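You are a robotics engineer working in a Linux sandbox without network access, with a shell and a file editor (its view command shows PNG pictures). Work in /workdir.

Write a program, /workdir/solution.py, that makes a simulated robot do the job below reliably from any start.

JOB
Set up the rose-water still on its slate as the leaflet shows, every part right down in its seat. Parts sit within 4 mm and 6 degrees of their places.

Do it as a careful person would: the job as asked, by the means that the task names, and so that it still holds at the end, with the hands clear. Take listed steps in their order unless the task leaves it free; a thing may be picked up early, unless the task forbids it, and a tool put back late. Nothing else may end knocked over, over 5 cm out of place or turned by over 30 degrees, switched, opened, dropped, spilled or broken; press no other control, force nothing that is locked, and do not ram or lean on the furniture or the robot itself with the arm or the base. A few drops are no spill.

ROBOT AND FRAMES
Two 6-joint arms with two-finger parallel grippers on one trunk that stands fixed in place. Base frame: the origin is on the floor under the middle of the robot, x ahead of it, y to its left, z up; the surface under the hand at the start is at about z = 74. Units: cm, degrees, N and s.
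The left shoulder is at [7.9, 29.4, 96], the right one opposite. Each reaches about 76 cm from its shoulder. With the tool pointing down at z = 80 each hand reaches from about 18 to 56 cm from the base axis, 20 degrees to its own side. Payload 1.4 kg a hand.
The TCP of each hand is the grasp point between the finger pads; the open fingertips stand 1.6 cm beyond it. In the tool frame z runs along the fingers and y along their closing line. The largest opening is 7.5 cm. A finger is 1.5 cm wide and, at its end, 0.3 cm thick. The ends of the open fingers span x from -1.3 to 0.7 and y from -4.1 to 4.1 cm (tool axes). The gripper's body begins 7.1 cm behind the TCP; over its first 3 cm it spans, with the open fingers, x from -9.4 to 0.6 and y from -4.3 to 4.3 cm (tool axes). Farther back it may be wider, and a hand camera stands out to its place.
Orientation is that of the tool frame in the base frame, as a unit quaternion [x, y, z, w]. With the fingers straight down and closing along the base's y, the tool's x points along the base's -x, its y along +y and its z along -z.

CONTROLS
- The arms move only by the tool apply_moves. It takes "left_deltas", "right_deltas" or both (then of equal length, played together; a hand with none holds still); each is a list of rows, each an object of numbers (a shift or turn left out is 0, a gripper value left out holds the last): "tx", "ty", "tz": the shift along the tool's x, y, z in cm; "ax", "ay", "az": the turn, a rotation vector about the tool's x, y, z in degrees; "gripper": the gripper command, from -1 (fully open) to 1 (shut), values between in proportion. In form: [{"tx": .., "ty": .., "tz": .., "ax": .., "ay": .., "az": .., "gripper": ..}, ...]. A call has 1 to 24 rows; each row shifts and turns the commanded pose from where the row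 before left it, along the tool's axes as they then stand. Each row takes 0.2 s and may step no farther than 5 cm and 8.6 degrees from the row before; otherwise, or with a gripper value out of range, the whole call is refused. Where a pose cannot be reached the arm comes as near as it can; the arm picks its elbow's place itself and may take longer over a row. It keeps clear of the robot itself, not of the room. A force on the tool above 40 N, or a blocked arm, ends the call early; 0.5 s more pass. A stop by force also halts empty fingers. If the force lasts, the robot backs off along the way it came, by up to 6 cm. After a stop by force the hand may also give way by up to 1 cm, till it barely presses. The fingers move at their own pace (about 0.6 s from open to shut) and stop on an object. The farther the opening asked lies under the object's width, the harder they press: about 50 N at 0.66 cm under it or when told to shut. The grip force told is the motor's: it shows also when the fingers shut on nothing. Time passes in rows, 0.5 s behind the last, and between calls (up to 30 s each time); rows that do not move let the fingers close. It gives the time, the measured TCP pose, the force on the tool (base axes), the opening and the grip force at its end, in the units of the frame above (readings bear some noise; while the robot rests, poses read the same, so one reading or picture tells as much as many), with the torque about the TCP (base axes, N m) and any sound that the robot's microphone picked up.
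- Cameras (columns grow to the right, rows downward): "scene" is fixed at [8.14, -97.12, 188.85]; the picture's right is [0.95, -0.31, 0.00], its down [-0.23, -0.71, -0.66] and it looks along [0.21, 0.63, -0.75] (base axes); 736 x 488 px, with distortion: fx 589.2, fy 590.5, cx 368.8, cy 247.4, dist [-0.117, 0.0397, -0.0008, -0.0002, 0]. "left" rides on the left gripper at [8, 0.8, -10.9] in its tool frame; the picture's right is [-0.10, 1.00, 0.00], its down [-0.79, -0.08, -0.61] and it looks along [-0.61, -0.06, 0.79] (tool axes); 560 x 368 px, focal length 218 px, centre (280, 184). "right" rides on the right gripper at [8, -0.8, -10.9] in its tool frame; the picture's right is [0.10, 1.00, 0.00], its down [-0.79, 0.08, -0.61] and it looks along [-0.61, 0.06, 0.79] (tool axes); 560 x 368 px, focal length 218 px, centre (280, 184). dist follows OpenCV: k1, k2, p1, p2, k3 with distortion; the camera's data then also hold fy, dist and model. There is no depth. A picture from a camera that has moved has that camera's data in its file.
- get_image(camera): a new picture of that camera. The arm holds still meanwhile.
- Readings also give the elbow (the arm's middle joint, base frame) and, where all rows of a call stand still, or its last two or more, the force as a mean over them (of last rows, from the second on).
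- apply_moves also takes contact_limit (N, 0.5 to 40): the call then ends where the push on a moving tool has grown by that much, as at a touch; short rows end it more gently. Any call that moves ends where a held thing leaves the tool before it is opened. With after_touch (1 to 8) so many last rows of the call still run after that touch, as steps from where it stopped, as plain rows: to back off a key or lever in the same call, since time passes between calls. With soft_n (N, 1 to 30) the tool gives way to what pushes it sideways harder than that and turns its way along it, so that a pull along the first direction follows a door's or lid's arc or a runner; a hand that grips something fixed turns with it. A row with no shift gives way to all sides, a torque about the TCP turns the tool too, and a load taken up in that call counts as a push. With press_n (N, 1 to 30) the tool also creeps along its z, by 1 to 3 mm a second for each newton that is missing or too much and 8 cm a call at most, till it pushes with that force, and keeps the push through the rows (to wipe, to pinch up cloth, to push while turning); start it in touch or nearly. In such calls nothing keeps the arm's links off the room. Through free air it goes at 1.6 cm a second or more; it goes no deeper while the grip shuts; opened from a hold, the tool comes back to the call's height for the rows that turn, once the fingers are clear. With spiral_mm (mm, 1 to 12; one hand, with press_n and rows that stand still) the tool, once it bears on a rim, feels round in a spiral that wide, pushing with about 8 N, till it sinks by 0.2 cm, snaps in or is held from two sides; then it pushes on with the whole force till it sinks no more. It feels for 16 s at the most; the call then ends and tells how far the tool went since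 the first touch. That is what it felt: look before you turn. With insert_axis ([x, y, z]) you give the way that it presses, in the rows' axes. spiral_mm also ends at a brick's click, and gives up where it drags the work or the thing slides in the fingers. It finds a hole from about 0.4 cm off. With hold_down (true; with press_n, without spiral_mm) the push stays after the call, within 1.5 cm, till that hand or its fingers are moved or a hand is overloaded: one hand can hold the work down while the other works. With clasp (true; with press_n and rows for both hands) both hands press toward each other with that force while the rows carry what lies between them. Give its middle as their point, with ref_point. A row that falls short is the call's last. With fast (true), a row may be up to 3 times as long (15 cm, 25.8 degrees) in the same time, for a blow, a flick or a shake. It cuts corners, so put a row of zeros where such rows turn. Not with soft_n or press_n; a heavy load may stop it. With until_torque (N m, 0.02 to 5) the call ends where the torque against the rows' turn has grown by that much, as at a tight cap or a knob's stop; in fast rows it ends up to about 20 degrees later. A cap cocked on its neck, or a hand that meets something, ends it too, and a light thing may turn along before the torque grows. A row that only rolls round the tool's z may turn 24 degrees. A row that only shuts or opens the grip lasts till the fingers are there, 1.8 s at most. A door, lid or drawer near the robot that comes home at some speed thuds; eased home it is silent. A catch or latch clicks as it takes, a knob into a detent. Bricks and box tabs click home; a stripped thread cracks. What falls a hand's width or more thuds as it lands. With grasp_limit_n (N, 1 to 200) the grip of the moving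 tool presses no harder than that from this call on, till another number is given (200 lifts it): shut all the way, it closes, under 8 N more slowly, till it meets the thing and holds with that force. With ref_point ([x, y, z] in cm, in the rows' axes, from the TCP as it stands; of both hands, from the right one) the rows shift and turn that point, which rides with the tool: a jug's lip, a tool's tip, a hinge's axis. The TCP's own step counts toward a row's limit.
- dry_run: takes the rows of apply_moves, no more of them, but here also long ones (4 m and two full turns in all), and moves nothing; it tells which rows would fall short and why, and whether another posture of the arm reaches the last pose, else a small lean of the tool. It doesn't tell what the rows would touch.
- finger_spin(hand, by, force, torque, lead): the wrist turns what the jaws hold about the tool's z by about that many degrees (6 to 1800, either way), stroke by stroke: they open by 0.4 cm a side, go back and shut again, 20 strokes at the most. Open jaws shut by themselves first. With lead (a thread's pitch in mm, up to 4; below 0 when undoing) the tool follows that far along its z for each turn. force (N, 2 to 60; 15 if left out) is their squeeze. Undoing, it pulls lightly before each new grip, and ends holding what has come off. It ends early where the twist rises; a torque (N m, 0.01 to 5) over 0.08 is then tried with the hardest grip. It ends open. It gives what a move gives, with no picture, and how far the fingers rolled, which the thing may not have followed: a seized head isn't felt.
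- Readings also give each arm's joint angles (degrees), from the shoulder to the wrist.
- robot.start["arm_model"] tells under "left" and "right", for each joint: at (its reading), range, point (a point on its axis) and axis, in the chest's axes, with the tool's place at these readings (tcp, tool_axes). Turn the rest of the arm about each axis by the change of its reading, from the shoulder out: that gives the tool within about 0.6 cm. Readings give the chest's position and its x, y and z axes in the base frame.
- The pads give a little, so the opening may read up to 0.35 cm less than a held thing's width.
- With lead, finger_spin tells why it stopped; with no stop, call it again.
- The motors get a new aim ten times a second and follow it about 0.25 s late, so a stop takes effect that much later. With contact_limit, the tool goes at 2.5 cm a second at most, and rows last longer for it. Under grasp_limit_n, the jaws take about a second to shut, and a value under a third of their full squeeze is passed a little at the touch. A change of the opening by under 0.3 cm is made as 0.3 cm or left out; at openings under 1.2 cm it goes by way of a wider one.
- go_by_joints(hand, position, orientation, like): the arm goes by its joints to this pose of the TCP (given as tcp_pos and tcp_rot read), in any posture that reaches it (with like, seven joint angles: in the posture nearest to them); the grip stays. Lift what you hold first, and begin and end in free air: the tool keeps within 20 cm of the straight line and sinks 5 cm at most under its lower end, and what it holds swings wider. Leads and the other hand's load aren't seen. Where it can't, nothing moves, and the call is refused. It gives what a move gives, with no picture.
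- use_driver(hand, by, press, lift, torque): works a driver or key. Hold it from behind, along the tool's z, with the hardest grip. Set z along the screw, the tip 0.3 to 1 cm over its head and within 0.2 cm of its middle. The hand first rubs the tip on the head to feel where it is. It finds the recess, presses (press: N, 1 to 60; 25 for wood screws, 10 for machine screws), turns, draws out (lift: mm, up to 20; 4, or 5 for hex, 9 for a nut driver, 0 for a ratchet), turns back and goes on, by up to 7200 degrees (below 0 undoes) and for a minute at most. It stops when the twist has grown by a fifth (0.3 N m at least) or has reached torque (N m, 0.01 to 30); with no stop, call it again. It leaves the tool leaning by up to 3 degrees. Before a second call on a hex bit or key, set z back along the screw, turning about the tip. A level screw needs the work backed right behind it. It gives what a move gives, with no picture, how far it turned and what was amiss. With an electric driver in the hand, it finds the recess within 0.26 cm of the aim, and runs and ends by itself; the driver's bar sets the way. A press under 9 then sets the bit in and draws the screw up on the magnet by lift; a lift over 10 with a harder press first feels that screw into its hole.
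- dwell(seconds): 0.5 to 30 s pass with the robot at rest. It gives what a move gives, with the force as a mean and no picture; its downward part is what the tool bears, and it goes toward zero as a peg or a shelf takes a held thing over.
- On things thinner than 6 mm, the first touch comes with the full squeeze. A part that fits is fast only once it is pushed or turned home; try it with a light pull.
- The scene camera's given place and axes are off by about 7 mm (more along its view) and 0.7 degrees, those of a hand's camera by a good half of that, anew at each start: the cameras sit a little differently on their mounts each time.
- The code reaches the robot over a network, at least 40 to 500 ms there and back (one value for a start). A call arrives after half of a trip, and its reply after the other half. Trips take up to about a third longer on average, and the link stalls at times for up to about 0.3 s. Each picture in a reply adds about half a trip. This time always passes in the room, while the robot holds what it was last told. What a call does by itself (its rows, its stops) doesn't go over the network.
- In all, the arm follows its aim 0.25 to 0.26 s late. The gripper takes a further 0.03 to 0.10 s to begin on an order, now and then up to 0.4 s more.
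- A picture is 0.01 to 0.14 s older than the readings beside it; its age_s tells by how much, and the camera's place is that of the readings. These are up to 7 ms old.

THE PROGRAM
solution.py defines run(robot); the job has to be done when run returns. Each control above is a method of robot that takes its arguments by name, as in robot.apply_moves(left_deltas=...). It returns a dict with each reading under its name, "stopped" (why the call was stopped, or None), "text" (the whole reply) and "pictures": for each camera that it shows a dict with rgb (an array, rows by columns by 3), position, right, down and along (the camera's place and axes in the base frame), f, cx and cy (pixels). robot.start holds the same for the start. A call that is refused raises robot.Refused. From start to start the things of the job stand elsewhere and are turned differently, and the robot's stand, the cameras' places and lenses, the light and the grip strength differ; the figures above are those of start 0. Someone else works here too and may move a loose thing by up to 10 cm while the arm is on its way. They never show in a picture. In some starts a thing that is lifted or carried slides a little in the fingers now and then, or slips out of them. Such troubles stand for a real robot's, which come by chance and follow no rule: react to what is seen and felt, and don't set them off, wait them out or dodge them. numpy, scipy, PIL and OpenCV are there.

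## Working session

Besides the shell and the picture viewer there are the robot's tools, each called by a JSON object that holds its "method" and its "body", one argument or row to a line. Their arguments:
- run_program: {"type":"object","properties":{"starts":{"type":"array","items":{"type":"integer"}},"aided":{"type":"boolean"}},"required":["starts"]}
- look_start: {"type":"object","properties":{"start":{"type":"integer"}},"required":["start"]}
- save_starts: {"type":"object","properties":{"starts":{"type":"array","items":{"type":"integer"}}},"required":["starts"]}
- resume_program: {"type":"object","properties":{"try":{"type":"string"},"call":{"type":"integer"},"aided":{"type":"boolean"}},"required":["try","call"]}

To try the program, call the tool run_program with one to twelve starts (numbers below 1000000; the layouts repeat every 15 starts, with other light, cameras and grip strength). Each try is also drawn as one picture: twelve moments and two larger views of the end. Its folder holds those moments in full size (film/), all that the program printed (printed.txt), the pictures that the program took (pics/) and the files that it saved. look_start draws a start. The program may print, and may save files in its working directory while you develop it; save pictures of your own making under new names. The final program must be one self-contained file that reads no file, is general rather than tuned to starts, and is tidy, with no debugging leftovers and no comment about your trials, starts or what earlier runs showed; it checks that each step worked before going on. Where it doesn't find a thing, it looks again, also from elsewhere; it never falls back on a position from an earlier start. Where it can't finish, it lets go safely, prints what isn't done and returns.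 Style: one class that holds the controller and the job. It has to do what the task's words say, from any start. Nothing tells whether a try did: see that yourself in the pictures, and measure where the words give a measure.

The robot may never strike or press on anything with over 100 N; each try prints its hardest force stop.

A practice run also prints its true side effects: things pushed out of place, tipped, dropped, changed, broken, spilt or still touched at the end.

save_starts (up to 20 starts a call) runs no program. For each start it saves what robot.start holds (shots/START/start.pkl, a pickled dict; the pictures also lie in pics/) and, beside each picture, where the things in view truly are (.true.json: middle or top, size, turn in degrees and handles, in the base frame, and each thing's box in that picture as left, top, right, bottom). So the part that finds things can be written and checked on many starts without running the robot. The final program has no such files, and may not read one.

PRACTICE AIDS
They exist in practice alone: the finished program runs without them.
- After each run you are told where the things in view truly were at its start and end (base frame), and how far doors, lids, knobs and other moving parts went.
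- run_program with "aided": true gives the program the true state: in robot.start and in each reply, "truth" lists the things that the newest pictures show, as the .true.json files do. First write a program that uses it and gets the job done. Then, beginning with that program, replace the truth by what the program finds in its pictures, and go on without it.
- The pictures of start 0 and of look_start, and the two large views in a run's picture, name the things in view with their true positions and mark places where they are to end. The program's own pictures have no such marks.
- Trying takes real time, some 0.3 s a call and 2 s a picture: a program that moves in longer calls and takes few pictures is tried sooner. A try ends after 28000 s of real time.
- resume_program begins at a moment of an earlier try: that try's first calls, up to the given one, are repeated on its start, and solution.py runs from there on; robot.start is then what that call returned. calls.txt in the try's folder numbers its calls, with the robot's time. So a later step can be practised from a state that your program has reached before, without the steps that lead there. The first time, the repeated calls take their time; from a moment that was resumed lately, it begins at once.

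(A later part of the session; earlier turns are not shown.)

```bash
cd /workdir && cat src/i_plan.py
```

```text
    # ----------------------------------------------------------------------------------------------- planning

    def balls(self, arm, q, width, held=None):
        """The balls of an arm in the base frame, for one posture or many; those of a held thing come last."""
        T, joints, _ = self.posture(arm, q)
        sets = [hand_balls(arm.side, width)]
        if held is not None:
            points = held.body.cloud[spread(held.body.cloud, 1.1)]
            sets.append(np.c_[carry(held.T, points), np.tile([0.15, 0.6], (len(points), 1))])
        sets = [np.concatenate([carry(T, b[:, :3]), np.broadcast_to(b[:, 3:], q.shape[:-1] + (len(b), 2))], -1)
                for b in sets]
        return np.concatenate([sets[0], link_balls(joints)] + sets[1:], -2)

    def world(self, *without):
        """The poses of the things that stand free, but for those named."""
        return {name: t.T for name, t in self.things.items() if not (t.T is None or t.holder or name in without)}

    def free_space(self, points, world, others=None, table=TABLE):
        """How far points are from the table, the robot's beam, the things of a world and some other balls."""
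        flat = points.reshape(-1, 3)
        d = np.where(flat[:, 0] > 25, flat[:, 2] - table, box_distance(flat, [25, -99, 0], [200, 99, table]))
        d = np.minimum(d, box_distance(flat, [-30, -45, 0], [15, 45, 91]))
        low, high = flat.min(0, initial=999), flat.max(0, initial=-999)
        for name, T in world.items():
            body = self.things[name].body
            if box_distance(carry(T, [body.centre])[0], low, high) < body.radius + 9:
                local = carry(inv(T), flat)
                bound = box_distance(local, body.low, body.high)
                near = bound < np.minimum(d, 8)
                bound[near] = body.distance(local[near])
                d = np.minimum(d, bound)
        if others is not None:
            near = box_distance(flat, others[:, :3].min(0), others[:, :3].max(0)) < 20
            d[near] = np.minimum(d[near], ball_distance(flat[near], others))
        return d.reshape(points.shape[:-1])

    def gaps(self, arm, q, width, world, held=None, others=None):
        """For postures q the gap round each ball of the arm, and the balls."""
        balls = self.balls(arm, q, width, held)
        gaps = self.free_space(balls[..., :3], world, None if others is None else others + ARMS_APART) - balls[..., 3]
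        for link in (ARM_BALLS - 3, ARM_BALLS - 2, ARM_BALLS - 1):
            own = norm(balls[..., :3] - balls[..., link, None, :3], axis=-1) - balls[..., 3] - 4
            own[..., HAND_BALLS:ARM_BALLS] = np.inf
            gaps = np.minimum(gaps, own)
        return gaps, balls

    def headroom(self):
        """The height up to which a missing thing may reach."""
        return TABLE + max([min(2 * thing.body.radius + 1, 12) for thing in self.missing()], default=0)

    def other_balls(self, arm):
        other = self.other(arm)
        balls = self.balls(other, other.q, other.width, other.held)
        return balls[np.r_[0:FINGER_BALLS:5, FINGER_BALLS:ARM_BALLS, ARM_BALLS:len(balls):4]]

    def tightness(self, arm, T, width, world, clash=np.inf):
        """The cost of the hand at the poses T with these openings; more than a brush of its fingers is a clash."""
        q = self.joints_for(arm, T)
        cost = np.where(np.isfinite(strain(q)), 0.0, np.inf)
        for w in np.unique(width):
            some = np.isfinite(cost) & (width == w)
            if some.any():
                gaps, balls = self.gaps(arm, q[some], w, world)
                worst = (gaps / balls[..., 4]).min(-1)
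                fits = (gaps > np.where(np.arange(ARM_BALLS) < FINGER_BALLS, -0.2, 0.2 * balls[..., 4])).all(-1)
                toll = 5 * np.maximum(1 - worst, 0) ** 2 + np.maximum(1 - worst / 3, 0) + 15 * (worst < 0.2)
                cost[some] = toll + np.where(fits, 0, clash)
        return cost

    def reach_costs(self, arm, grips, T, rise, wanted=True):
        """The cost of each grip on a part at T for the arm's joints alone, there and so much higher."""
        hands = T @ grips.T
        cost = np.full(hands.shape[:2], np.inf)
        up, half = hands[..., 2, :], opening(grips.gap) / 2
        corners = ((8.6, 0, -11.7, 1.6), (0, 4, -8.5, 1.6), (0.6, half, 1.55, 0), (0, half, 1.55, 0),
                   (0.7, half + 2.5, -6, 0))
        lowest = np.min([up @ [x, 0, z, 1] - abs(up[..., 1]) * y - room for x, y, z, room in corners], axis=0)
        some = wanted & np.isfinite(grips.cost) & (up[..., 2] < 0.3) & (lowest > TABLE)
        some &= (hands[..., :2, 2] * (hands[..., :2, 3] - arm.root[:2])).sum(-1) > -28
        cost[some] = sum(strain(self.joints_for(arm, pose(h * Z) @ hands[some])) for h in (0, rise)) / 2
        return cost + ((angle(hands[..., :3, 2], -Z) - 38) / 45) ** 2 + grips.cost / 2

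    def grip_costs(self, arm, grips, T, rise, world, wanted=True):
        """The full cost of each grip on a part at T, and the way by which the open hand comes and goes."""
        name, cost = grips.name, self.reach_costs(arm, grips, T, rise, wanted)
        ways = np.zeros(cost.shape + (3,))
        width = np.broadcast_to(opening(grips.gap), cost.shape)
        hands, without, within = T @ grips.T, {k: v for k, v in world.items() if k != name}, {**world, name: T}
        shut = np.broadcast_to(grips.gap, cost.shape)
        for lift, gap, things, share in ((0, width, within, 1), (0, shut, without, 0.5),
                                         (rise / 2, shut, without, 0.3), (rise, shut, without, 0.3)):
            some = np.isfinite(cost)
            cost[some] += share * self.tightness(arm, pose(lift * Z) @ hands[some], gap[some], things)
        some = np.isfinite(cost)
        options = np.array([unit(up * Z - back * hands[some][:, :3, 2]) for up, back in ((0, 1), (1, 1.001), (1, 0))])
        tight = np.array([np.max([self.tightness(arm, pose(far * way) @ hands[some], width[some], within) * share
                                  for far, share in ((1, 1), (2.5, 1), (APPROACH, 2))], axis=0) for way in options])
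        cost[some] += tight.min(0) / 2
        ways[some] = options[tight.argmin(0), np.arange(some.sum())]
        return cost, ways

    def graspable(self, thing):
        return any(self.grip_costs(arm, thing.grips, thing.T, LIFT, self.world())[0].min() < np.inf for arm in self.arms)

    def fold(self, name, cost):
        """The least of the costs of grips that are alike by the part's symmetry."""
        return cost.reshape(STEPS[name].turns or SPINS, -1, cost.shape[1]).min(0)

    def transfer(self, name, source, target, world):
        """The best way to carry a part in one grip between two places, each a pose and the rise needed there."""
        best, grips, copies = None, self.things[name].grips, STEPS[name].turns or SPINS
        for arm in self.arms:
            usable = np.isfinite(sum(self.fold(name, self.reach_costs(arm, grips, *end)) for end in (source, target)))
            ends = []
            for end in (source, target):
                ends.append(self.grip_costs(arm, grips, *end, world, np.tile(usable, (copies, 1))))
                usable = usable & np.isfinite(self.fold(name, ends[-1][0]))
            total = sum(self.fold(name, cost) for cost, _ in ends)
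            if total.min() < (best.cost if best else np.inf):
                first, kind = np.unravel_index(total.argmin(), total.shape)
                cost, ways = ends[0]
                take = min(range(first, SPINS, len(total)), key=lambda i: cost[i, kind])
                best = Record(arm=arm, cost=total.min(), total=total.min(), grip=grips.T[take, kind],
                              gap=grips.gap[kind], rough=grips.rough[kind], way=ways[take, kind], rise=source[1],
                              finish=self.insert)
        return best

    def seating(self, thing, T, rise):
        """The best way to carry a part in one grip from the pose T to its seat when its turn has come."""
        name = thing.name
        return self.transfer(name, (T, rise), (self.seat_pose(name), STEPS[name].clear), self.world_before(name))

    def delivery(self, thing, T, rise):
        """How a thing, as it sits in the hand, is best turned at the pose T, and the open hand's way out; or None."""
        spins = ALL_ROUND[::SPINS // (STEPS[thing.name].turns or SPINS)]
        grips = Record(name=thing.name, T=spins @ inv(thing.T), gap=np.array([thing.holder.gap]), cost=0)
        cost, ways = self.grip_costs(thing.holder, grips, T, rise, self.world())
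        best = cost.argmin(), 0
        return Record(spin=spins[best], exit=ways[best], cost=cost[best]) if np.isfinite(cost[best]) else None

    def seat_pose(self, name, ideal=False):
        """Where a part is to end: in line with the slate, on its base as that stands, will stand or ideally would."""
        def under(base):
            known = base == SLATE or base in self.seated and not ideal
            return self.things[base].T if known else self.seat_pose(base, ideal)

        R = self.things[SLATE].T[:3, :3]
        if name == PIPE and self.racking:
            return self.things[STEPPED].T @ RACKED
        if name == PIPE:
            a, b = carry(under(HELMET), [6.8 * Z])[0], carry(under(COIL), [11.8 * Z])[0]
            x = unit(b - a + 5 * R[:, 2])
            y = unit(np.cross(R[:, 2], x))
            return pose((a + b) / 2 - 3.7 * R[:, 2], np.c_[x, y, np.cross(x, y)])
        base, seat, mouth = under(STEPS[name].base), STEPS[name].seat, STEPS[name].mouths[-1]
        return pose(carry(base, [seat[:3, 3] + mouth * Z])[0] - mouth * R[:, 2], R)

    def world_before(self, name):
        """The poses of the free things as they will be when it is a part's turn."""
        earlier = list(STEPS)[:list(STEPS).index(name)]
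        return {**self.world(), **{part: self.seat_pose(part) for part in earlier if part not in self.seated}}

    def spots(self, thing, leaning, *worlds):
        """Poses for leaving a part at roomy places on the table, each with a cost; it may be left leaning, to fall."""
        cells = CELLS[(self.inland > thing.body.radius + 4) & (CELLS[:, 0] < 64) & (CELLS[:, :2] % 2 == 0).all(1)]
        room = np.min([self.free_space(cells + h * Z, {k: T for k, T in world.items() if k != thing.name}, table=0)
                       for h in (1, 6, 11) for world in worlds], axis=0) - thing.body.radius
        costs = np.maximum(6 - room, 0) / 2 + norm(cells - self.place(thing)[:3, 3], axis=1) / 60
        order = [i for i in np.argsort(costs) if room[i] > 1.5]
        order = [order[k] for k in sorted(spread(cells[order], 8))[:24]]
        return [Record(T=pose(cells[i]) @ spin(23 * k + a) @ s.T, cost=2.5 + costs[i] + s.cost, rest=s.rest,
                       steady=s.steady)
                for s in stances(thing.name, thing.body) if s.steady or leaning for k, i in enumerate(order)
                for a in range(0, 360, 60 if s.T[2, 2] < 0.99 or STEPS[thing.name].turns else 360)]

    def staging(self, thing, now, later, leaning=False):
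        """The best first move of a part, in the world now, on a way by up to three spots to its seat later.

        The more often the part has been laid down, the more it costs to lay it the same way up once more.
        """
        def costs(T, rise, *worlds):
            each = [sum(self.grip_costs(arm, thing.grips, T, rise, world)[0] for world in worlds) / len(worlds)
                    if worlds else self.reach_costs(arm, thing.grips, T, rise) + 1 for arm in self.arms]
            row = np.ravel([self.fold(thing.name, cost) for cost in each])
            return np.flatnonzero(np.isfinite(row)), row[np.isfinite(row)], len(row)

        def joined(holding):
            """For each spot the least sum of a grip's cost there and its given cost."""
            return np.array([(holding[grips] + cost).min(initial=np.inf) for grips, cost, _ in rows])

        def merged(rows, extras):
            """For each grip the least of its costs in some rows, each with an extra."""
            holding = np.full(rows[0][2], np.inf)
            for (grips, cost, _), extra in zip(rows, extras):
                holding[grips] = np.minimum(holding[grips], cost + extra)
            return holding

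        source, spots = (thing.T, self.rise(thing)), self.spots(thing, leaning, now, later)
        first = merged([costs(*source, now)], [0])
        last = merged([costs(self.seat_pose(thing.name), STEPS[thing.name].clear, later)], [0])
        if not spots or np.isinf(first.min() + last.min()):
            return None
        rows, checked = [costs(spot.T, LIFT) for spot in spots], set()
        tolls, steady, rest = map(np.array, zip(*[(spot.cost, spot.steady, spot.rest) for spot in spots]))
        tolls += (2 * thing.laid + 6 * ~steady) * (abs(rest - thing.T[2, 2]) < 0.1)
        while len(checked) < 60:
            holding = last
            for _ in range(3):
                onward = np.where(steady, joined(holding), np.inf)
                fallen = np.where(rest[:, None] == rest, onward, np.inf).min(1) + 4
                onward = np.where(steady, onward, fallen) + tolls
                holding = np.minimum(last, merged(rows, onward))
            totals = joined(first) + onward
            if len(checked) > 12 and min(totals[list(checked)]) < totals.min() + 3:
                totals[[i not in checked for i in range(len(spots))]] = np.inf
            best = totals.argmin()
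            if np.isinf(totals[best]):
                return None
            if best in checked:
                plan = self.transfer(thing.name, source, (spots[best].T, LIFT), now)
                plan.total, plan.finish = totals[best], partial(self.set_down, T=spots[best].T, steady=steady[best])
                return plan
            rows[best] = costs(spots[best].T, LIFT, *([now] if later is now else [now, later]))
            checked.add(best)
        return None

    def relay(self, thing, world):
        """The best way for one hand to pick a part up and pass it in the air to the other, which can seat it."""
        ends = (thing.T, self.rise(thing)), (self.seat_pose(thing.name), STEPS[thing.name].clear)
        grips, turns = thing.grips, Rotation.from_quat(self.rng.normal(size=(4000, 4))).as_matrix()
        places = pose(self.rng.uniform([33, -10, 92], [44, 10, 104], (len(turns), 3)), turns) @ pose(-thing.body.centre)
        plans = []
        for giver in self.arms:
            sides = []
            for arm, end in zip((giver, self.other(giver)), ends):
                cost, ways = self.grip_costs(arm, grips, *end, world)
                some = np.unravel_index(np.argsort(cost + 6 * self.rng.random(cost.shape), axis=None)[:50], cost.shape)
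                hand = hand_balls(arm.side, 4)[FINGER_BALLS % 4::4]
                sides.append(Record(arm=arm, grip=grips.T[some], gap=grips.gap[some[1]], way=ways[some],
                                    cost=cost[some] + 2 * strain(self.joints_for(arm, places[:, None] @ grips.T[some])),
< truncated 1 character >                                   hand=carry(grips.T[some], hand[:, :3]), size=hand[:, 3]))
            a, b = sides
            apart = (norm(a.hand[:, None, :, None] - b.hand[:, None], axis=-1) - a.size[:, None] - b.size).min((2, 3))
            total = a.cost[..., None] + b.cost[:, None] + np.where(apart > 6, 20 / apart, np.inf)
            least = total.min((1, 2))
            for n in np.argsort(least)[:min(np.isfinite(least).sum(), 60)]:
                i, j = np.unravel_index(total[n].argmin(), apart.shape)
                take, seat = (Record(arm=s.arm, grip=s.grip[k], gap=s.gap[k], way=s.way[k], rough=False,
                                     cost=least[n], target=places[n]) for s, k in ((a, i), (b, j)))
                if self.can_meet(take, seat, {name: T for name, T in world.items() if name != thing.name}):
                    take.rise, take.finish = ends[0][1], partial(self.pass_on, plan=seat)
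                    seat.way = -(seat.target @ seat.grip)[:3, 2]
                    plans.append(take)
                    break
        return min(plans, key=lambda plan: plan.cost, default=None)

    def can_meet(self, one, other, world):
        """Whether each of two hands has room to come to its grip, and to go, while the other is at its own."""
        for stays, moves in ((one, other), (other, one)):
            others = self.balls(stays.arm, self.joints_for(stays.arm, stays.target @ stays.grip), opening(stays.gap))
            arm, way = moves.arm, pose(-np.linspace(0, APPROACH + 1, 4)[:, None] * Z)
            q = self.joints_for(arm, moves.target @ moves.grip @ way)
            if np.isinf(strain(q).sum()) or self.gaps(arm, q, opening(moves.gap), world, others=others)[0].min() < 1.5:
                return False
        return True

    def touches(self, arm, points):
        """Some random hand poses within reach that have the fingertips at one of the points."""
        heading = np.degrees(np.arctan2(*(points[0] - arm.root)[1::-1]))
        R = tool_turn(*self.rng.uniform([heading - 50, 0, -90], [heading + 50, 75, 90], (6000, 3)).T)
        T = pose(self.rng.choice(points, len(R)), R) @ pose(-1.2 * Z)
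        return T[np.isfinite(strain(self.joints_for(arm, T)))][:200]

    def pinch(self, thing, world):
        """A makeshift grip on a part as it lies, bred from random hand poses; good only for laying it elsewhere."""
        points, plans = carry(thing.T, surface(thing.body, self.rng)), []
        for arm in self.arms:
            T = self.touches(arm, points)
            cost, gap, slope = np.full((3, len(T)), np.inf)
            for size in np.linspace(1, 0.1, 180 * bool(len(T))):
                trial = T @ twist(size * self.rng.normal(size=(len(T), 6)) * np.repeat([0.5, 0.1], 3))
                span, centre, slip = pad_contacts(carry(inv(trial), points))
                trial = trial @ pose(centre[:, None] * Y)
                risk = slip / 2 + strain(self.joints_for(arm, trial))
                risk += self.tightness(arm, trial, opening(span.round()), world, 9)
                better = risk < cost
                T[better], gap[better], slope[better], cost[better] = (v[better] for v in (trial, span, slip, risk))
                order = np.argsort(cost)[np.arange(len(T)) % (len(T) - len(T) // 60)]
                T, gap, slope, cost = T[order], gap[order], slope[order], cost[order]
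            safe = slope < 52
            if safe.any():
                grips = Record(name=thing.name, T=inv(thing.T) @ T[None, safe], gap=gap[safe], cost=slope[safe])
                cost, ways = (values[0] for values in self.grip_costs(arm, grips, thing.T, self.rise(thing), world))
                plans += [Record(arm=arm, cost=cost[i], grip=grips.T[0, i], gap=grips.gap[i], way=ways[i], rough=True,
                                 rise=self.rise(thing), finish=self.put_aside) for i in np.flatnonzero(cost < np.inf)]
        return min(plans, key=lambda plan: plan.cost, default=None)

    def clearing(self, thing, rest, most):
        """The best short shove of an empty rest after which a pinch of a part beside it costs so much at most."""
        world, others, plans = self.world(), self.world(rest.name, thing.name), []
        for way in (X, -X, Y, -Y):
            moved, along = {**world, rest.name: rest.T @ pose(SHOVE * way)}, rest.T[:3, :3] @ way
            if min(self.clearance(rest, T, others, 0) for T in (rest.T, moved[rest.name])) < 0.8:
                continue
            pinch = self.clearance(rest, moved[rest.name], {thing.name: thing.T}, 0) > -0.3 and self.pinch(thing, moved)
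            face = carry(rest.T, grid([-2, 0, 2], [1.7, 2.4]) @ [np.cross(Z, way), Z] - way * (rest.body.high + 1))
            for arm in self.arms if pinch and pinch.cost < most else ():
                T = np.vstack([self.touches(arm, face) @ pose(3.9 * side * Y) for side in (1, -1) * 20])
                cost, balls = strain(self.joints_for(arm, T)), hand_balls(arm.side, 7.5)
                for shift in np.vstack([np.outer([0, 0.5, 1], SHOVE * along), np.outer([0.5, 1], APPROACH * Z)]):
                    things = {**world, rest.name: pose(shift * [1, 1, 0]) @ rest.T}
                    cost += self.tightness(arm, pose(shift) @ T, np.full(len(T), 7.5), things)
                    T, cost = T[cost < 15], cost[cost < 15]
                    room = self.free_space(carry(pose(shift) @ T, balls[:, :3]), others, table=0) - balls[:, 3]
                    cost += 12 * np.maximum(2.4 - room.min(1), 0) ** 2
                plans += [Record(arm=arm, cost=pinch.cost + c, T=hand, way=along) for c, hand in zip(cost, T) if c < 18]
        return min(plans, key=lambda plan: plan.cost, default=None)

    def hookings(self, thing, out, world):
        """For each way of holding the pipe as a hook, its best pose for meeting a part low and square from behind."""
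        pipe, points = self.things[PIPE], carry(thing.T, surface(thing.body, self.rng, 300))
        start = pose(middle(thing, thing.T) * [1, 1, 0] + TABLE * Z, np.c_[out, np.cross(Z, out), Z])
        for hook in HOOKS:
            options = []
            for beyond, height in grid(np.arange(0, 8, 0.7), [0.8, 1.4, 2.2, 3.2, 5, 7.5]):
                T = start @ pose([beyond, 0, height]) @ hook
                if all(self.clearance(pipe, pose(h * Z) @ T, world) > 0.7 for h in (0, 1.5, 3, 6)):
                    gaps = np.array([pipe.body.distance(carry(inv(T), points + k * 0.3 * out)) for k in range(12)])
                    for k in np.flatnonzero(gaps.min(1) < 0)[:1]:
                        i = gaps[k].argmin()
                        slant = 1 - (gaps[k - 1, i] - gaps[k, i]) / 0.3
                        options.append(Record(T=T, total=height / 2 + 6 * slant + 0.3 * (points[i, 2] - TABLE + beyond)))
            yield from filter(None, [cheapest(*options)])

    def raking(self, thing):
        """The best way to hook a far part with the pipe, taken or already held, and draw it toward the robot."""
        pipe, centre, plans = self.things[PIPE], middle(thing, thing.T), []
        home = min((arm.root for arm in self.arms), key=lambda root: norm(root - centre))
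        need, others = norm((centre - home)[:2]) - EASY_REACH, self.world(PIPE, thing.name)
        for swerve in (0, -15, 15, -30, 30) if need > 0 and thing is not pipe and pipe.T is not None else ():
            out = turn(Z, swerve) @ unit((centre - home) * [1, 1, 0])
            shifts = pose(-np.outer(np.arange(2, need + 6, 2), out))
            free = np.cumprod([self.clearance(thing, shift @ thing.T, others, 0) > 1 for shift in shifts]).sum()
            for hooking in self.hookings(thing, out, self.world(PIPE)) if free > 2 else ():
                if pipe.holder:
                    way = self.delivery(pipe, hooking.T, 2 * LIFT)
                    plan = way and Record(arm=pipe.holder, grip=inv(pipe.T), gap=pipe.holder.gap, total=way.cost)
                else:
                    plan = self.transfer(PIPE, (pipe.T, self.rise(pipe)), (hooking.T, 2 * LIFT), self.world())
                if plan:
                    poses = shifts[:free] @ hooking.T
                    tight = self.tightness(plan.arm, poses @ plan.grip, np.full(free, plan.gap), others)
                    clear = np.cumprod([t < 6 and self.clearance(pipe, T, others, 0) > 1 for t, T in zip(tight, poses)])
                    plan.hook, plan.out, plan.draw = hooking.T, out, 2 * clear.sum()
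                    plan.total += hooking.total + abs(swerve) / 20 - 0.7 * plan.draw
                    plans.append(plan)
        return cheapest(*[plan for plan in plans if plan.draw > 4])

    def rise(self, thing):
        """How far a part has to be lifted straight up from where it is."""
        off = (thing.T - self.seat_pose(thing.name))[:3, 3]
        return max(LIFT, STEPS[thing.name].clear - off[2]) if norm(off[:2]) < 3 else LIFT

    def route(self, arm, goal):
        """Postures, one for each row, that take the arm to the goal clear of everything; None if there are none."""
        world, others = self.world(), self.other_balls(arm)
        nodes = [arm.q, goal]
        for T in self.posture(arm, np.array(nodes))[0]:
            inward = unit((arm.root - T[:3, 3]) * [1, 1, 0])
            shifts = grid([0, 4, 9, 16, 26], [0, 7, 15, 25])[1:] @ [Z, inward]
            nodes += list(self.joints_for(arm, pose(np.vstack([shifts, -7 * T[:3, 2], -14 * T[:3, 2]])) @ T))
            nodes += list(self.joints_for(arm, np.array([
                pose(arm.root + turn(Z, a) @ [r, 0, z], tool_turn(a, angle(T[:3, 2], -Z)))
                for a in (-35, 0, 35) for r, z in ((27, 2), (36, 16))])))
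        nodes = np.array([q for i, q in enumerate(nodes) if i < 2 or np.isfinite(strain(q))])
        gaps, balls = self.gaps(arm, nodes, arm.width, world, arm.held, others)
        room = gaps.min(1)
        keep = (room > 1) | (np.arange(len(nodes)) < 2)
        nodes, marks = nodes[keep], balls[keep][:, [0, HAND_BALLS - 3, HAND_BALLS], :3]
        lengths = norm(marks[:, None] - marks, axis=-1).max(-1) + 0.1 * abs(nodes[:, None] - nodes).max(-1)
        costs, tried = lengths * 1.4 + 3, {}
        for attempt in range(150):
            if attempt == 45:
                costs *= [[1 if (i, j) in tried else 4 for j in range(len(nodes))] for i in range(len(nodes))]
            before = dijkstra(np.where(np.isfinite(costs), costs, 0), indices=0, return_predecessors=True)[1]
            chain = [1]
            while chain[0] > 0:
                chain.insert(0, before[chain[0]])
            if chain[0] < 0:
                return None
            legs = list(zip(chain, chain[1:]))
            if all(leg in tried for leg in legs):
                return self.pace(arm, *map(np.concatenate, zip(*[tried[leg] for leg in legs])))
            for i, j in set(legs) - set(tried):
                t = np.linspace(0, 1, int(lengths[i, j] / 1.2) + 3)
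                path = nodes[i] + t[:, None] * (nodes[j] - nodes[i])
                gaps, balls = self.gaps(arm, path, arm.width, world, arm.held, others)
                gap, least = gaps.min(1), np.ones(len(t))
                for end, away in ((0, t), (1, 1 - t)):
                    if end in (i, j):
                        least = np.minimum(least, room[end] - 0.15 + 0.06 * away * lengths[i, j])
                low = (balls[..., 2] - balls[..., 3]).min(1)
                toll = 1 + 12 * np.maximum(1 - gap / 4, 0) ** 2 + 0.6 * (low < TABLE + 14) + 8 * (low < self.headroom())
                costs[i, j] = lengths[i, j] * toll.mean() + 3 if (gap >= least).all() else np.inf
                tried[i, j] = path, gap
        return None

    def wriggle(self, arm):
        """Postures, found by a random tree of short runs, by which an arm works its way out of a tight place."""
        def room(q):
            return self.gaps(arm, q, arm.width, self.world(), arm.held, self.other_balls(arm))[0].min(-1)

        paths, step = [arm.q[None]], np.array([0.8, 1, 1.4, 2.2, 2.2, 3])
        least = min(room(arm.q) - 0.05, 0.7)
        for _ in range(150):
            ends = np.array([path[-1] for path in paths]) / step
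            crowd = cKDTree(ends).query_ball_point(ends, 5, return_length=True) ** -2.0
            parents = [paths[i] for i in self.rng.choice(len(paths), 40, p=crowd / crowd.sum())]
            runs = np.array([path[-1] + np.outer(range(1, 6), self.rng.uniform(-step, step)) for path in parents])
            for path, run, gaps in zip(parents, runs, np.where(np.isfinite(strain(runs)), room(runs), -1)):
                free = np.cumprod(gaps > least).sum()
                if free:
                    paths.append(np.vstack([path, run[:free]]))
                    if gaps[free - 1] > 4:
                        return paths[-1]
        return paths[0]

    def pace(self, arm, path, gap):
        """Spaces postures along a path for rows: slow where room is short and toward both ends."""
        T = forward(arm, path)[0]
        shift = norm(np.diff(T[:, :3, 3], axis=0), axis=1)
        swing = np.degrees(Rotation.from_matrix((inv(T[:-1]) @ T[1:])[:, :3, :3]).magnitude())
        run = np.cumsum(np.maximum(shift, swing * 0.55))
        speed = np.clip(np.minimum(0.8 * gap[1:], 0.9 + 0.35 * np.minimum(run, run[-1] - run)), 0.8, 3.2)
        rows = np.r_[0, np.cumsum(np.diff(run, prepend=0) / speed + 1e-6)]
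        at = np.linspace(0, rows[-1], int(rows[-1]) + 2)[1:]
        return np.array([np.interp(at, rows, q) for q in path.T]).T

    def viewpoints(self, arm, target, elevations, distances, others, across=None):
        """Postures from which the camera has a free look at a point, best first; best across the given direction."""
        world = self.world()
        heading, elevation, far, aside = grid(np.arange(-120, 121, 12), elevations, distances, [-25, 0, 25]).T
        R = tool_turn(heading + aside, 90 - elevation - 15)
        rays = tool_turn(heading, 90 - elevation)[..., 2]
        eyes = target - far[:, None] * rays
        q = self.joints_for(arm, pose(eyes - R @ arm.mount[:3, 3], R))
        cost = strain(q) + far / 12 + abs(aside) / 100 + abs(elevation - elevations[0]) / 40
        if across is not None:
            cost += 3 * (unit(rays[:, :2]) @ unit(across[:2])) ** 2
        some = np.argsort(cost)[:min(np.isfinite(cost).sum(), 260)]
        q, cost = q[some], cost[some]
        if not len(q):
            return q
        gaps, balls = self.gaps(arm, q, 0.5, world, arm.held, others)
        room = np.where(balls[..., 2] > self.headroom(), gaps, 0).min(1)
        line = target + np.linspace(0.14, 1, 14)[:, None] * (eyes[some, None] - target)
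        beside = {name: T for name, T in world.items() if norm(T[:2, 3] - target[:2]) > 2}
        sight = self.free_space(line, beside, others).min(1)
        cost += np.where(room > 2.5, np.maximum(5 - room, 0) / 2, np.inf) + 1.2 * np.maximum(2 - sight, 0)
        return q[np.argsort(cost)[:np.isfinite(cost).sum()]]
```

```bash
cd /workdir && cat src/g_see.py src/j_move.py
```

```text
    # ------------------------------------------------------------------------------------------------- seeing

    def shoot(self, arm):
        """A new view from a hand's camera."""
        picture = self.robot.get_image(camera=arm.name)['pictures'][arm.name]
        q = backward(arm, self.camera_reading(picture) @ inv(arm.mount))
        arm.q = arm.q if np.isnan(q).any() else q
        rgb = np.asarray(picture['rgb'])
        return Record(arm=arm, q={a.name: a.q for a in self.arms}, width={a.name: a.width for a in self.arms},
                      f=picture['f'], middle=np.array([picture['cx'], picture['cy']]) - 0.5, rgb=rgb,
                      size=np.array(rgb.shape[1::-1]), tones=tones(rgb), maps={}, support={}, wander=0)

    def stage(self, view):
        """All that the view's camera may see: the pose of each from the camera, and its twists for the state."""
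        hands = {arm.name: self.hand_link(arm, view.q[arm.name]) for arm in self.arms}
        mount_at = slice(view.arm.at.stop - 6, view.arm.at.stop)
        view.T, A_camera = self.linked(hands[view.arm.name], view.arm.mount, mount_at)
        links = {}
        for name, (T, A) in hands.items():
            for side, body in self.fingers.items():
                links[name, side] = body, T @ pose(Y * side * view.width[name] / 2), A
            links[name, 0] = self.palm, T, A
        for name, thing in self.things.items():
            if thing.T is not None:
                parent = hands[thing.holder.name] if thing.holder else self.parent_link(None)
                links[name] = thing.body, *self.linked(parent, thing.T, thing.at)
        return {key: Record(key=key, body=body, T=inv(view.T) @ T, A=adjoint(inv(T)) @ (A - A_camera))
                for key, (body, T, A) in links.items()}

    def hidden(self, view, items, points):
        """Which points, given from the camera, are out of the picture or behind something."""
        out = ~in_frame(view, points)
        other = self.other(view.arm)
        balls = self.balls(other, view.q[other.name], view.width[other.name])[FINGER_BALLS:]
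        centres, far = carry(inv(view.T), balls[:, :3]), norm(points, axis=1, keepdims=True)
        along = np.clip(points @ centres.T / far, 0, far)
        out |= ((centres ** 2).sum(1) - 2 * along * (points @ centres.T / far) + along ** 2 < balls[:, 3] ** 2).any(1)
        for item in items.values():
            centre = middle(item, item.T)
            along = np.clip(points @ centre / far[:, 0], 0, far[:, 0])
            aside = norm(points * along[:, None] / far - centre, axis=1)
            live = np.flatnonzero(~out & (aside < item.body.radius + 0.2))
            if len(live):
                back = inv(item.T)
                out[live] = blocked(item.body, back[:3, 3], carry(back, points[live]))
        return out

    def show_edges(self, view, items, only=None):
        """Gives each item the edge points that it shows in the view; returns the items that show enough."""
        drawn = []
        for item in items.values():
            centre = middle(item, item.T)
            aside = angle(centre, Z) - np.degrees(np.arcsin(min(item.body.radius / norm(centre), 1)))
            if aside < 57 and (item.key == only if only else item.body is not self.palm and item.key != LEAFLET):
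                edges = outline(item.body, inv(item.T)[:3, 3])
                item.edges = edges[np.arange(len(edges)) * 0.618 % 1 < 32 / norm(centre)]
                drawn.append(item)
        if not drawn:
            return []
        out = self.hidden(view, items, np.vstack([carry(item.T, item.edges[:, :3]) for item in drawn]))
        for item, gone in zip(drawn, np.split(out, np.cumsum([len(item.edges) for item in drawn]))):
            item.edges = item.edges[~gone]
        return [item for item in drawn if len(item.edges) >= 12]

    def line_up(self, view):
        """Moves the state roughly onto the picture wherever it is too unsure for matching edge by edge."""
        kept = self.P
        shown = self.show_edges(view, self.stage(view))
        groups = {}
        for item in shown:
            thing = self.things.get(item.key)
            loose = thing and (thing.holder or thing.name in view.doubted)
            groups.setdefault(item.key if loose else item.key[0] if thing is None else 'table', []).append(item)
        for key in sorted(groups, key=lambda key: (key != view.arm.name, key != 'table')):
            now = self.stage(view)
            lead = now[max(groups[key], key=lambda item: len(item.edges)).key]
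            offsets = [inv(lead.T) @ now[item.key].T for item in groups[key]]
            edges = np.vstack([np.c_[carry(T, item.edges[:, :3]), item.edges[:, 3:] @ T[:3, :3].T]
                               for T, item in zip(offsets, groups[key])])
            covariance = lead.A @ self.P @ lead.A.T
            J = pixel_slopes(view, lead.T, edges[:, :3], edge_normals(view, lead.T, edges)[1])
            if ((J @ covariance) * J).sum(1).mean() > 1 and len(edges) >= 30:
                found = match_edges([(view, lead.T, edges)], covariance * 1.5, self.rng)
                self.learn(lead.A, found, sigmas(0.01, 0.03))
        self.P = kept

    def absorb(self, view, doubted=()):
        """Updates the state from a view's edges, and notes how well each thing in it is borne out."""
        for arm in self.arms:
            T = forward(arm, view.q[arm.name])[0]
            travel = untwist(inv(arm.seen_at) @ T)
            memory = np.exp(-norm(travel[:3]) / 25 - norm(travel[3:]))
            at = np.arange(len(self.x))[arm.at][WANDER]
            self.x[at] *= memory
            self.P[at] *= memory
            self.P[:, at] *= memory
            self.P[np.ix_(at, at)] += (1 - memory ** 2) * ARM_ERRORS[3]
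            arm.seen_at = T
        prior, view.doubted = self.x.copy(), doubted
        self.line_up(view)
        shown = self.show_edges(view, self.stage(view))
        for item in shown:
            item.near, item.slack = trace(view, item.T, item.edges), np.zeros(6)
        for blur in (1.5, 1.5, 1.2, 1, 0.8, 0.8, 0.7, 0.7):
            now, info, pull = self.stage(view), np.zeros_like(self.P), np.zeros_like(self.x)
            for item in shown:
                item.T, item.A = now[item.key].T, now[item.key].A
                self.weigh_edges(view, item, blur)
                info += item.A.T @ item.info @ item.A
                pull += item.A.T @ item.pull
            P = np.linalg.solve(np.eye(len(self.x)) + self.P @ info, self.P)
            step = prior + P @ (pull + info @ (self.x - prior)) - self.x
            self.x = self.x + step
            for item in shown:
                item.slack = item.play @ (item.pull - item.info @ item.A @ step)
        self.P = (P + P.T) / 2
        self.settle_state()
        view.wander = self.x[view.arm.at][WANDER].copy()
        view.support = {item.key: Record(share=item.support, length=item.near.share.sum(),
                                         far=np.median(norm(carry(item.T, item.edges[:, :3]), axis=1)))
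                        for item in shown}
        return view

    @staticmethod
    def weigh_edges(view, item, blur):
        """What an item's edges say about its pose from the camera, allowing for faults of its model."""
        T = item.T @ twist(item.slack)
        weight, error, J = edge_errors(view, T, item.near, blur)
        item.support = weight.sum() / item.near.share.sum()
        weight *= 0.6 * np.clip((item.support - 0.3) / 0.15, 0, 1)
        info = J.T @ (J * weight[:, None])
        centre = item.edges[:, :3].mean(0)
        ray, size = inv(T)[:3, 3] - centre, 0.5 + norm(item.edges[:, :3].std(0))
        play = sigmas(0.015 + 0.0012 * norm(ray), 2 / size)
        play[:3, :3] += np.outer(ray, ray) * ((0.025 + 0.0008 * norm(ray)) / size) ** 2
        item.play = adjoint(pose(centre)) @ play @ adjoint(pose(centre)).T
        soften = inv(np.eye(6) + info @ item.play)
        item.info, item.pull = soften @ info, soften @ (J.T @ (weight * error) + info @ item.slack)

    def tally(self, support):
        """Counts for each thing how often in a row it hasn't been where it should be."""
        for name, seen in support.items():
            if name in self.things and seen.length > 20 and seen.far > 8 and not 0.33 < seen.share < 0.45:
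                plain = seen.share < 0.2 and seen.length > 50
                self.things[name].misses = self.things[name].misses + 1 + plain if seen.share < 0.4 else 0

    def look(self, arm):
        view = self.absorb(self.shoot(arm))
        self.tally(view.support)
        return view

    def slacken(self, thing, scale):
        """Allows for a thing having slid in the fingers or on what it stands on."""
        if thing.holder:
            about = adjoint(inv(thing.T))
            slack = about @ sigmas([0.25, 0.08, 0.25], [1.5, 4, 1.5]) @ about.T
        else:
            slack = self.standing(thing.T, 0.2) + (scale > 1) * sigmas(0.06, 1.5)
        self.loosen(thing, slack * scale ** 2)

    def confirm(self, thing, *arms):
        """Looks at a thing, which has to be about where it is thought to be; a poor fit is tried with more slack."""
        views, before, fits = [self.shoot(arm) for arm in arms], self.belief(), []
        for scale, order in ((0, 1), (2, 1), (4, -1)):
            self.believe(before)
            self.slacken(thing, scale)
            for arm in arms:
                self.jolt(arm, scale / 3)
            supports = [self.absorb(view, [thing.name]).support for view in views[::order]]
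            seen = [s[thing.name] for s in supports if thing.name in s] or [Record(share=0.5, length=1)]
            share = np.average([s.share for s in seen], weights=[s.length ** 0.5 for s in seen])
            fits.append(Record(merit=share - 0.02 * scale, belief=self.belief(), supports=supports))
            if all(s.share > 0.56 - 1.2 / s.length for s in seen):
                break
        best = max(fits, key=lambda fit: fit.merit)
        self.believe(best.belief if best.merit > 0.37 else before)
        for support in best.supports:
            self.tally(support)
        if best.merit <= 0.37:
            thing.misses = 2
            raise Setback(f'the {thing.name} isn\'t where it was')
        if thing.name == BOILER:
            self.check_handles(thing, views)
        return best

    def check_handles(self, boiler, views):
        """Only its handles show how the boiler is turned, so they are also tried by themselves, all the way round."""
        def rating(a):
            sights = [(view, T, edges[np.hypot(*edges[:, :2].T) > 6.3])
                      for view, T, edges in self.sights(boiler, self.place(boiler) @ spin(a), views)]
            sights = [sight for sight in sights if len(sight[2]) > 3]
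            fit = sights and polish(sights, sigmas(0.08, [0.5, 0.5, 1.5]), np.zeros(6))
            return fit.merit / (fit.length + 15) if fit else 0

        for view in views:
            view.items = self.stage(view)
        if rating(0) < 0.3:
            best = max(range(-90, 90, 4), key=rating)
            if abs(best) > 8 and rating(best) > max(rating(0) + 0.1, 0.28):
                self.put(boiler, boiler.T @ spin(best), sigmas(0.2, 2))
                raise Setback(f'the {boiler.name} is turned otherwise than it seemed')
    # ------------------------------------------------------------------------------------------------- moving

    def send(self, arm, rows, **options):
        """Plays rows; after a stop the arm's aim is set anew to where it rests."""
        try:
            reply = self.read(self.robot.apply_moves(**{arm.name + '_deltas': rows}, **options))
            stopped = reply['stopped'] or 'out of reach' in reply['text'] and 'it fell short'
        except self.robot.Refused as refusal:
            stopped = refusal
        if stopped:
            self.read(self.robot.dwell(seconds=1))
            arm.aim = arm.q - arm.lag[:, 0] - self.droop(arm, arm.q)
            arm.lag_doubt[:, 0, 0] += 1
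            T = forward(arm, arm.aim)[0]
            with suppress(self.robot.Refused):
                self.read(self.robot.go_by_joints(
                    hand=arm.name, position=T[:3, 3].tolist(), like=np.insert(arm.aim, 2, 0).tolist(),
                    orientation=Rotation.from_matrix(T[:3, :3]).as_quat().tolist()))
            raise Setback(f'the {arm.name} arm was stopped: {stopped}')

    def drive(self, arm, aims):
        """Leads the arm's aim through postures, one for each row."""
        chain = [arm.aim]
        for aim in np.clip(aims, LOWEST - 2.5, HIGHEST + 2.5):
            size = untwist(inv(forward(arm, chain[-1])[0]) @ forward(arm, aim)[0])
            count = int(max(norm(size[:3]) / 4.2, np.degrees(norm(size[3:])) / 7.2)) + 1
            chain += list(np.linspace(chain[-1], aim, count + 1)[1:])
        T = forward(arm, np.array(chain))[0]
        steps = [untwist(move) * np.repeat([1, np.degrees(1)], 3) for move in inv(T[:-1]) @ T[1:]]
        rows = [dict(zip(('tx', 'ty', 'tz', 'ax', 'ay', 'az'), values.tolist())) for values in steps]
        for first in range(0, len(rows), 24):
            self.send(arm, rows[first:first + 24])
        arm.aim = chain[-1]

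    @staticmethod
    def droop(arm, q, push=0):
        """How far the weight of what the hand holds bends each joint, where its seat bears so many newtons."""
        if not arm.held:
            return 0
        T, points, axes = forward(arm, q)
        levers = carry(T @ arm.held.T, [arm.held.body.centre]) - points
        return (axes * np.cross(levers, 0.01 * (push - WEIGHTS.get(arm.held.name, 0.3)) * Z)).sum(1) / STIFFNESS

    def follow(self, arm, path, push=None):
        """Takes the arm through postures, each joint aimed ahead by its sag and drag, which free moves teach.

        A move that may meet something has a downward push in newtons for each posture.
        """
        aims, slid, start = [], np.zeros(6), arm.q
        lag = np.clip(start - arm.aim - self.droop(arm, start), arm.lag @ [1, -1.5], arm.lag @ [1, 1.5])
        for move, q, load in zip(np.diff(np.vstack([start, path]), axis=0), path, push or [0] * len(path)):
            slid = np.where(slid * move < 0, move, slid + move)
            lag = lag + (arm.lag[:, 0] - np.sign(move) * arm.lag[:, 1] - lag) * np.minimum(abs(move) / 0.1, 1)
            aims.append(q - lag - self.droop(arm, q, load))
        self.drive(arm, aims)
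        self.jolt(arm, push is not None)
        arm.lag_doubt[:, 0, 0] += 0.002 + (0.012 * abs(path[-1] - start).max()) ** 2
        arm.lag_doubt[:, 1, 1] += 0.0003
        for j in np.flatnonzero((push is None) & (abs(slid) > 0.5)):
            slope, doubt = np.array([1, -np.sign(slid[j])]), arm.lag_doubt[j]
            gain = doubt @ slope / (slope @ doubt @ slope + 0.02)
            miss = arm.q[j] - path[-1][j] + lag[j] - slope @ arm.lag[j]
            arm.lag[j] = np.clip(arm.lag[j] + gain * miss, [-5, 0.05], [5, 1.6])
            doubt -= np.outer(gain, slope @ doubt)

    def postures(self, arm, poses):
        path = self.joints_for(arm, np.array(poses))
        if not (abs(path - (LOWEST + HIGHEST) / 2) < (HIGHEST - LOWEST) / 2 + 3).all():
            raise Setback(f'the {arm.name} hand can\'t reach there')
        return path

    def glide(self, arm, T, speed=0.7, push=None):
        """Takes the hand straight to the pose T, by so many cm a row; there it may push down with some newtons."""
        start = self.hand(arm)
        move = untwist(inv(start) @ T)
        count = int(max(norm(move[:3]), 14 * norm(move[3:])) / speed) + 2
        shares = list(1 - (1 - np.arange(1, count + 1) / count) ** 1.3) + [1, 1] * bool(push)
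        path = self.postures(arm, [start @ twist(move * share) for share in shares])
        self.follow(arm, path, push and [0] * count + [push / 2, push])

    def travel(self, arm, goal):
        path = self.route(arm, goal)
        if path is None:
            self.follow(arm, self.wriggle(arm))
            path = self.route(arm, goal)
        if path is None:
            raise Setback(f'no clear way for the {arm.name} arm')
        self.follow(arm, path)

    def open_to(self, arm, width):
        if abs(arm.width - width) > 0.3:
            self.send(arm, [{'gripper': float(1 - width / 3.75)}])

    def around_root(self, arm, heading, far, height, pitch, aim=None):
        """The posture with the hand so far out toward a heading, which counts outward from straight ahead."""
        p = arm.root + turn(Z, arm.side * heading) @ [far, 0, height - arm.root[2]]
        return self.joints_for(arm, pose(p, tool_turn(arm.side * (heading if aim is None else aim), pitch)))

    def park(self, arm):
        goal = self.around_root(arm, 25, 26, 101, 15)
        if abs(arm.q - goal).max() > 5:
            self.travel(arm, goal)
```

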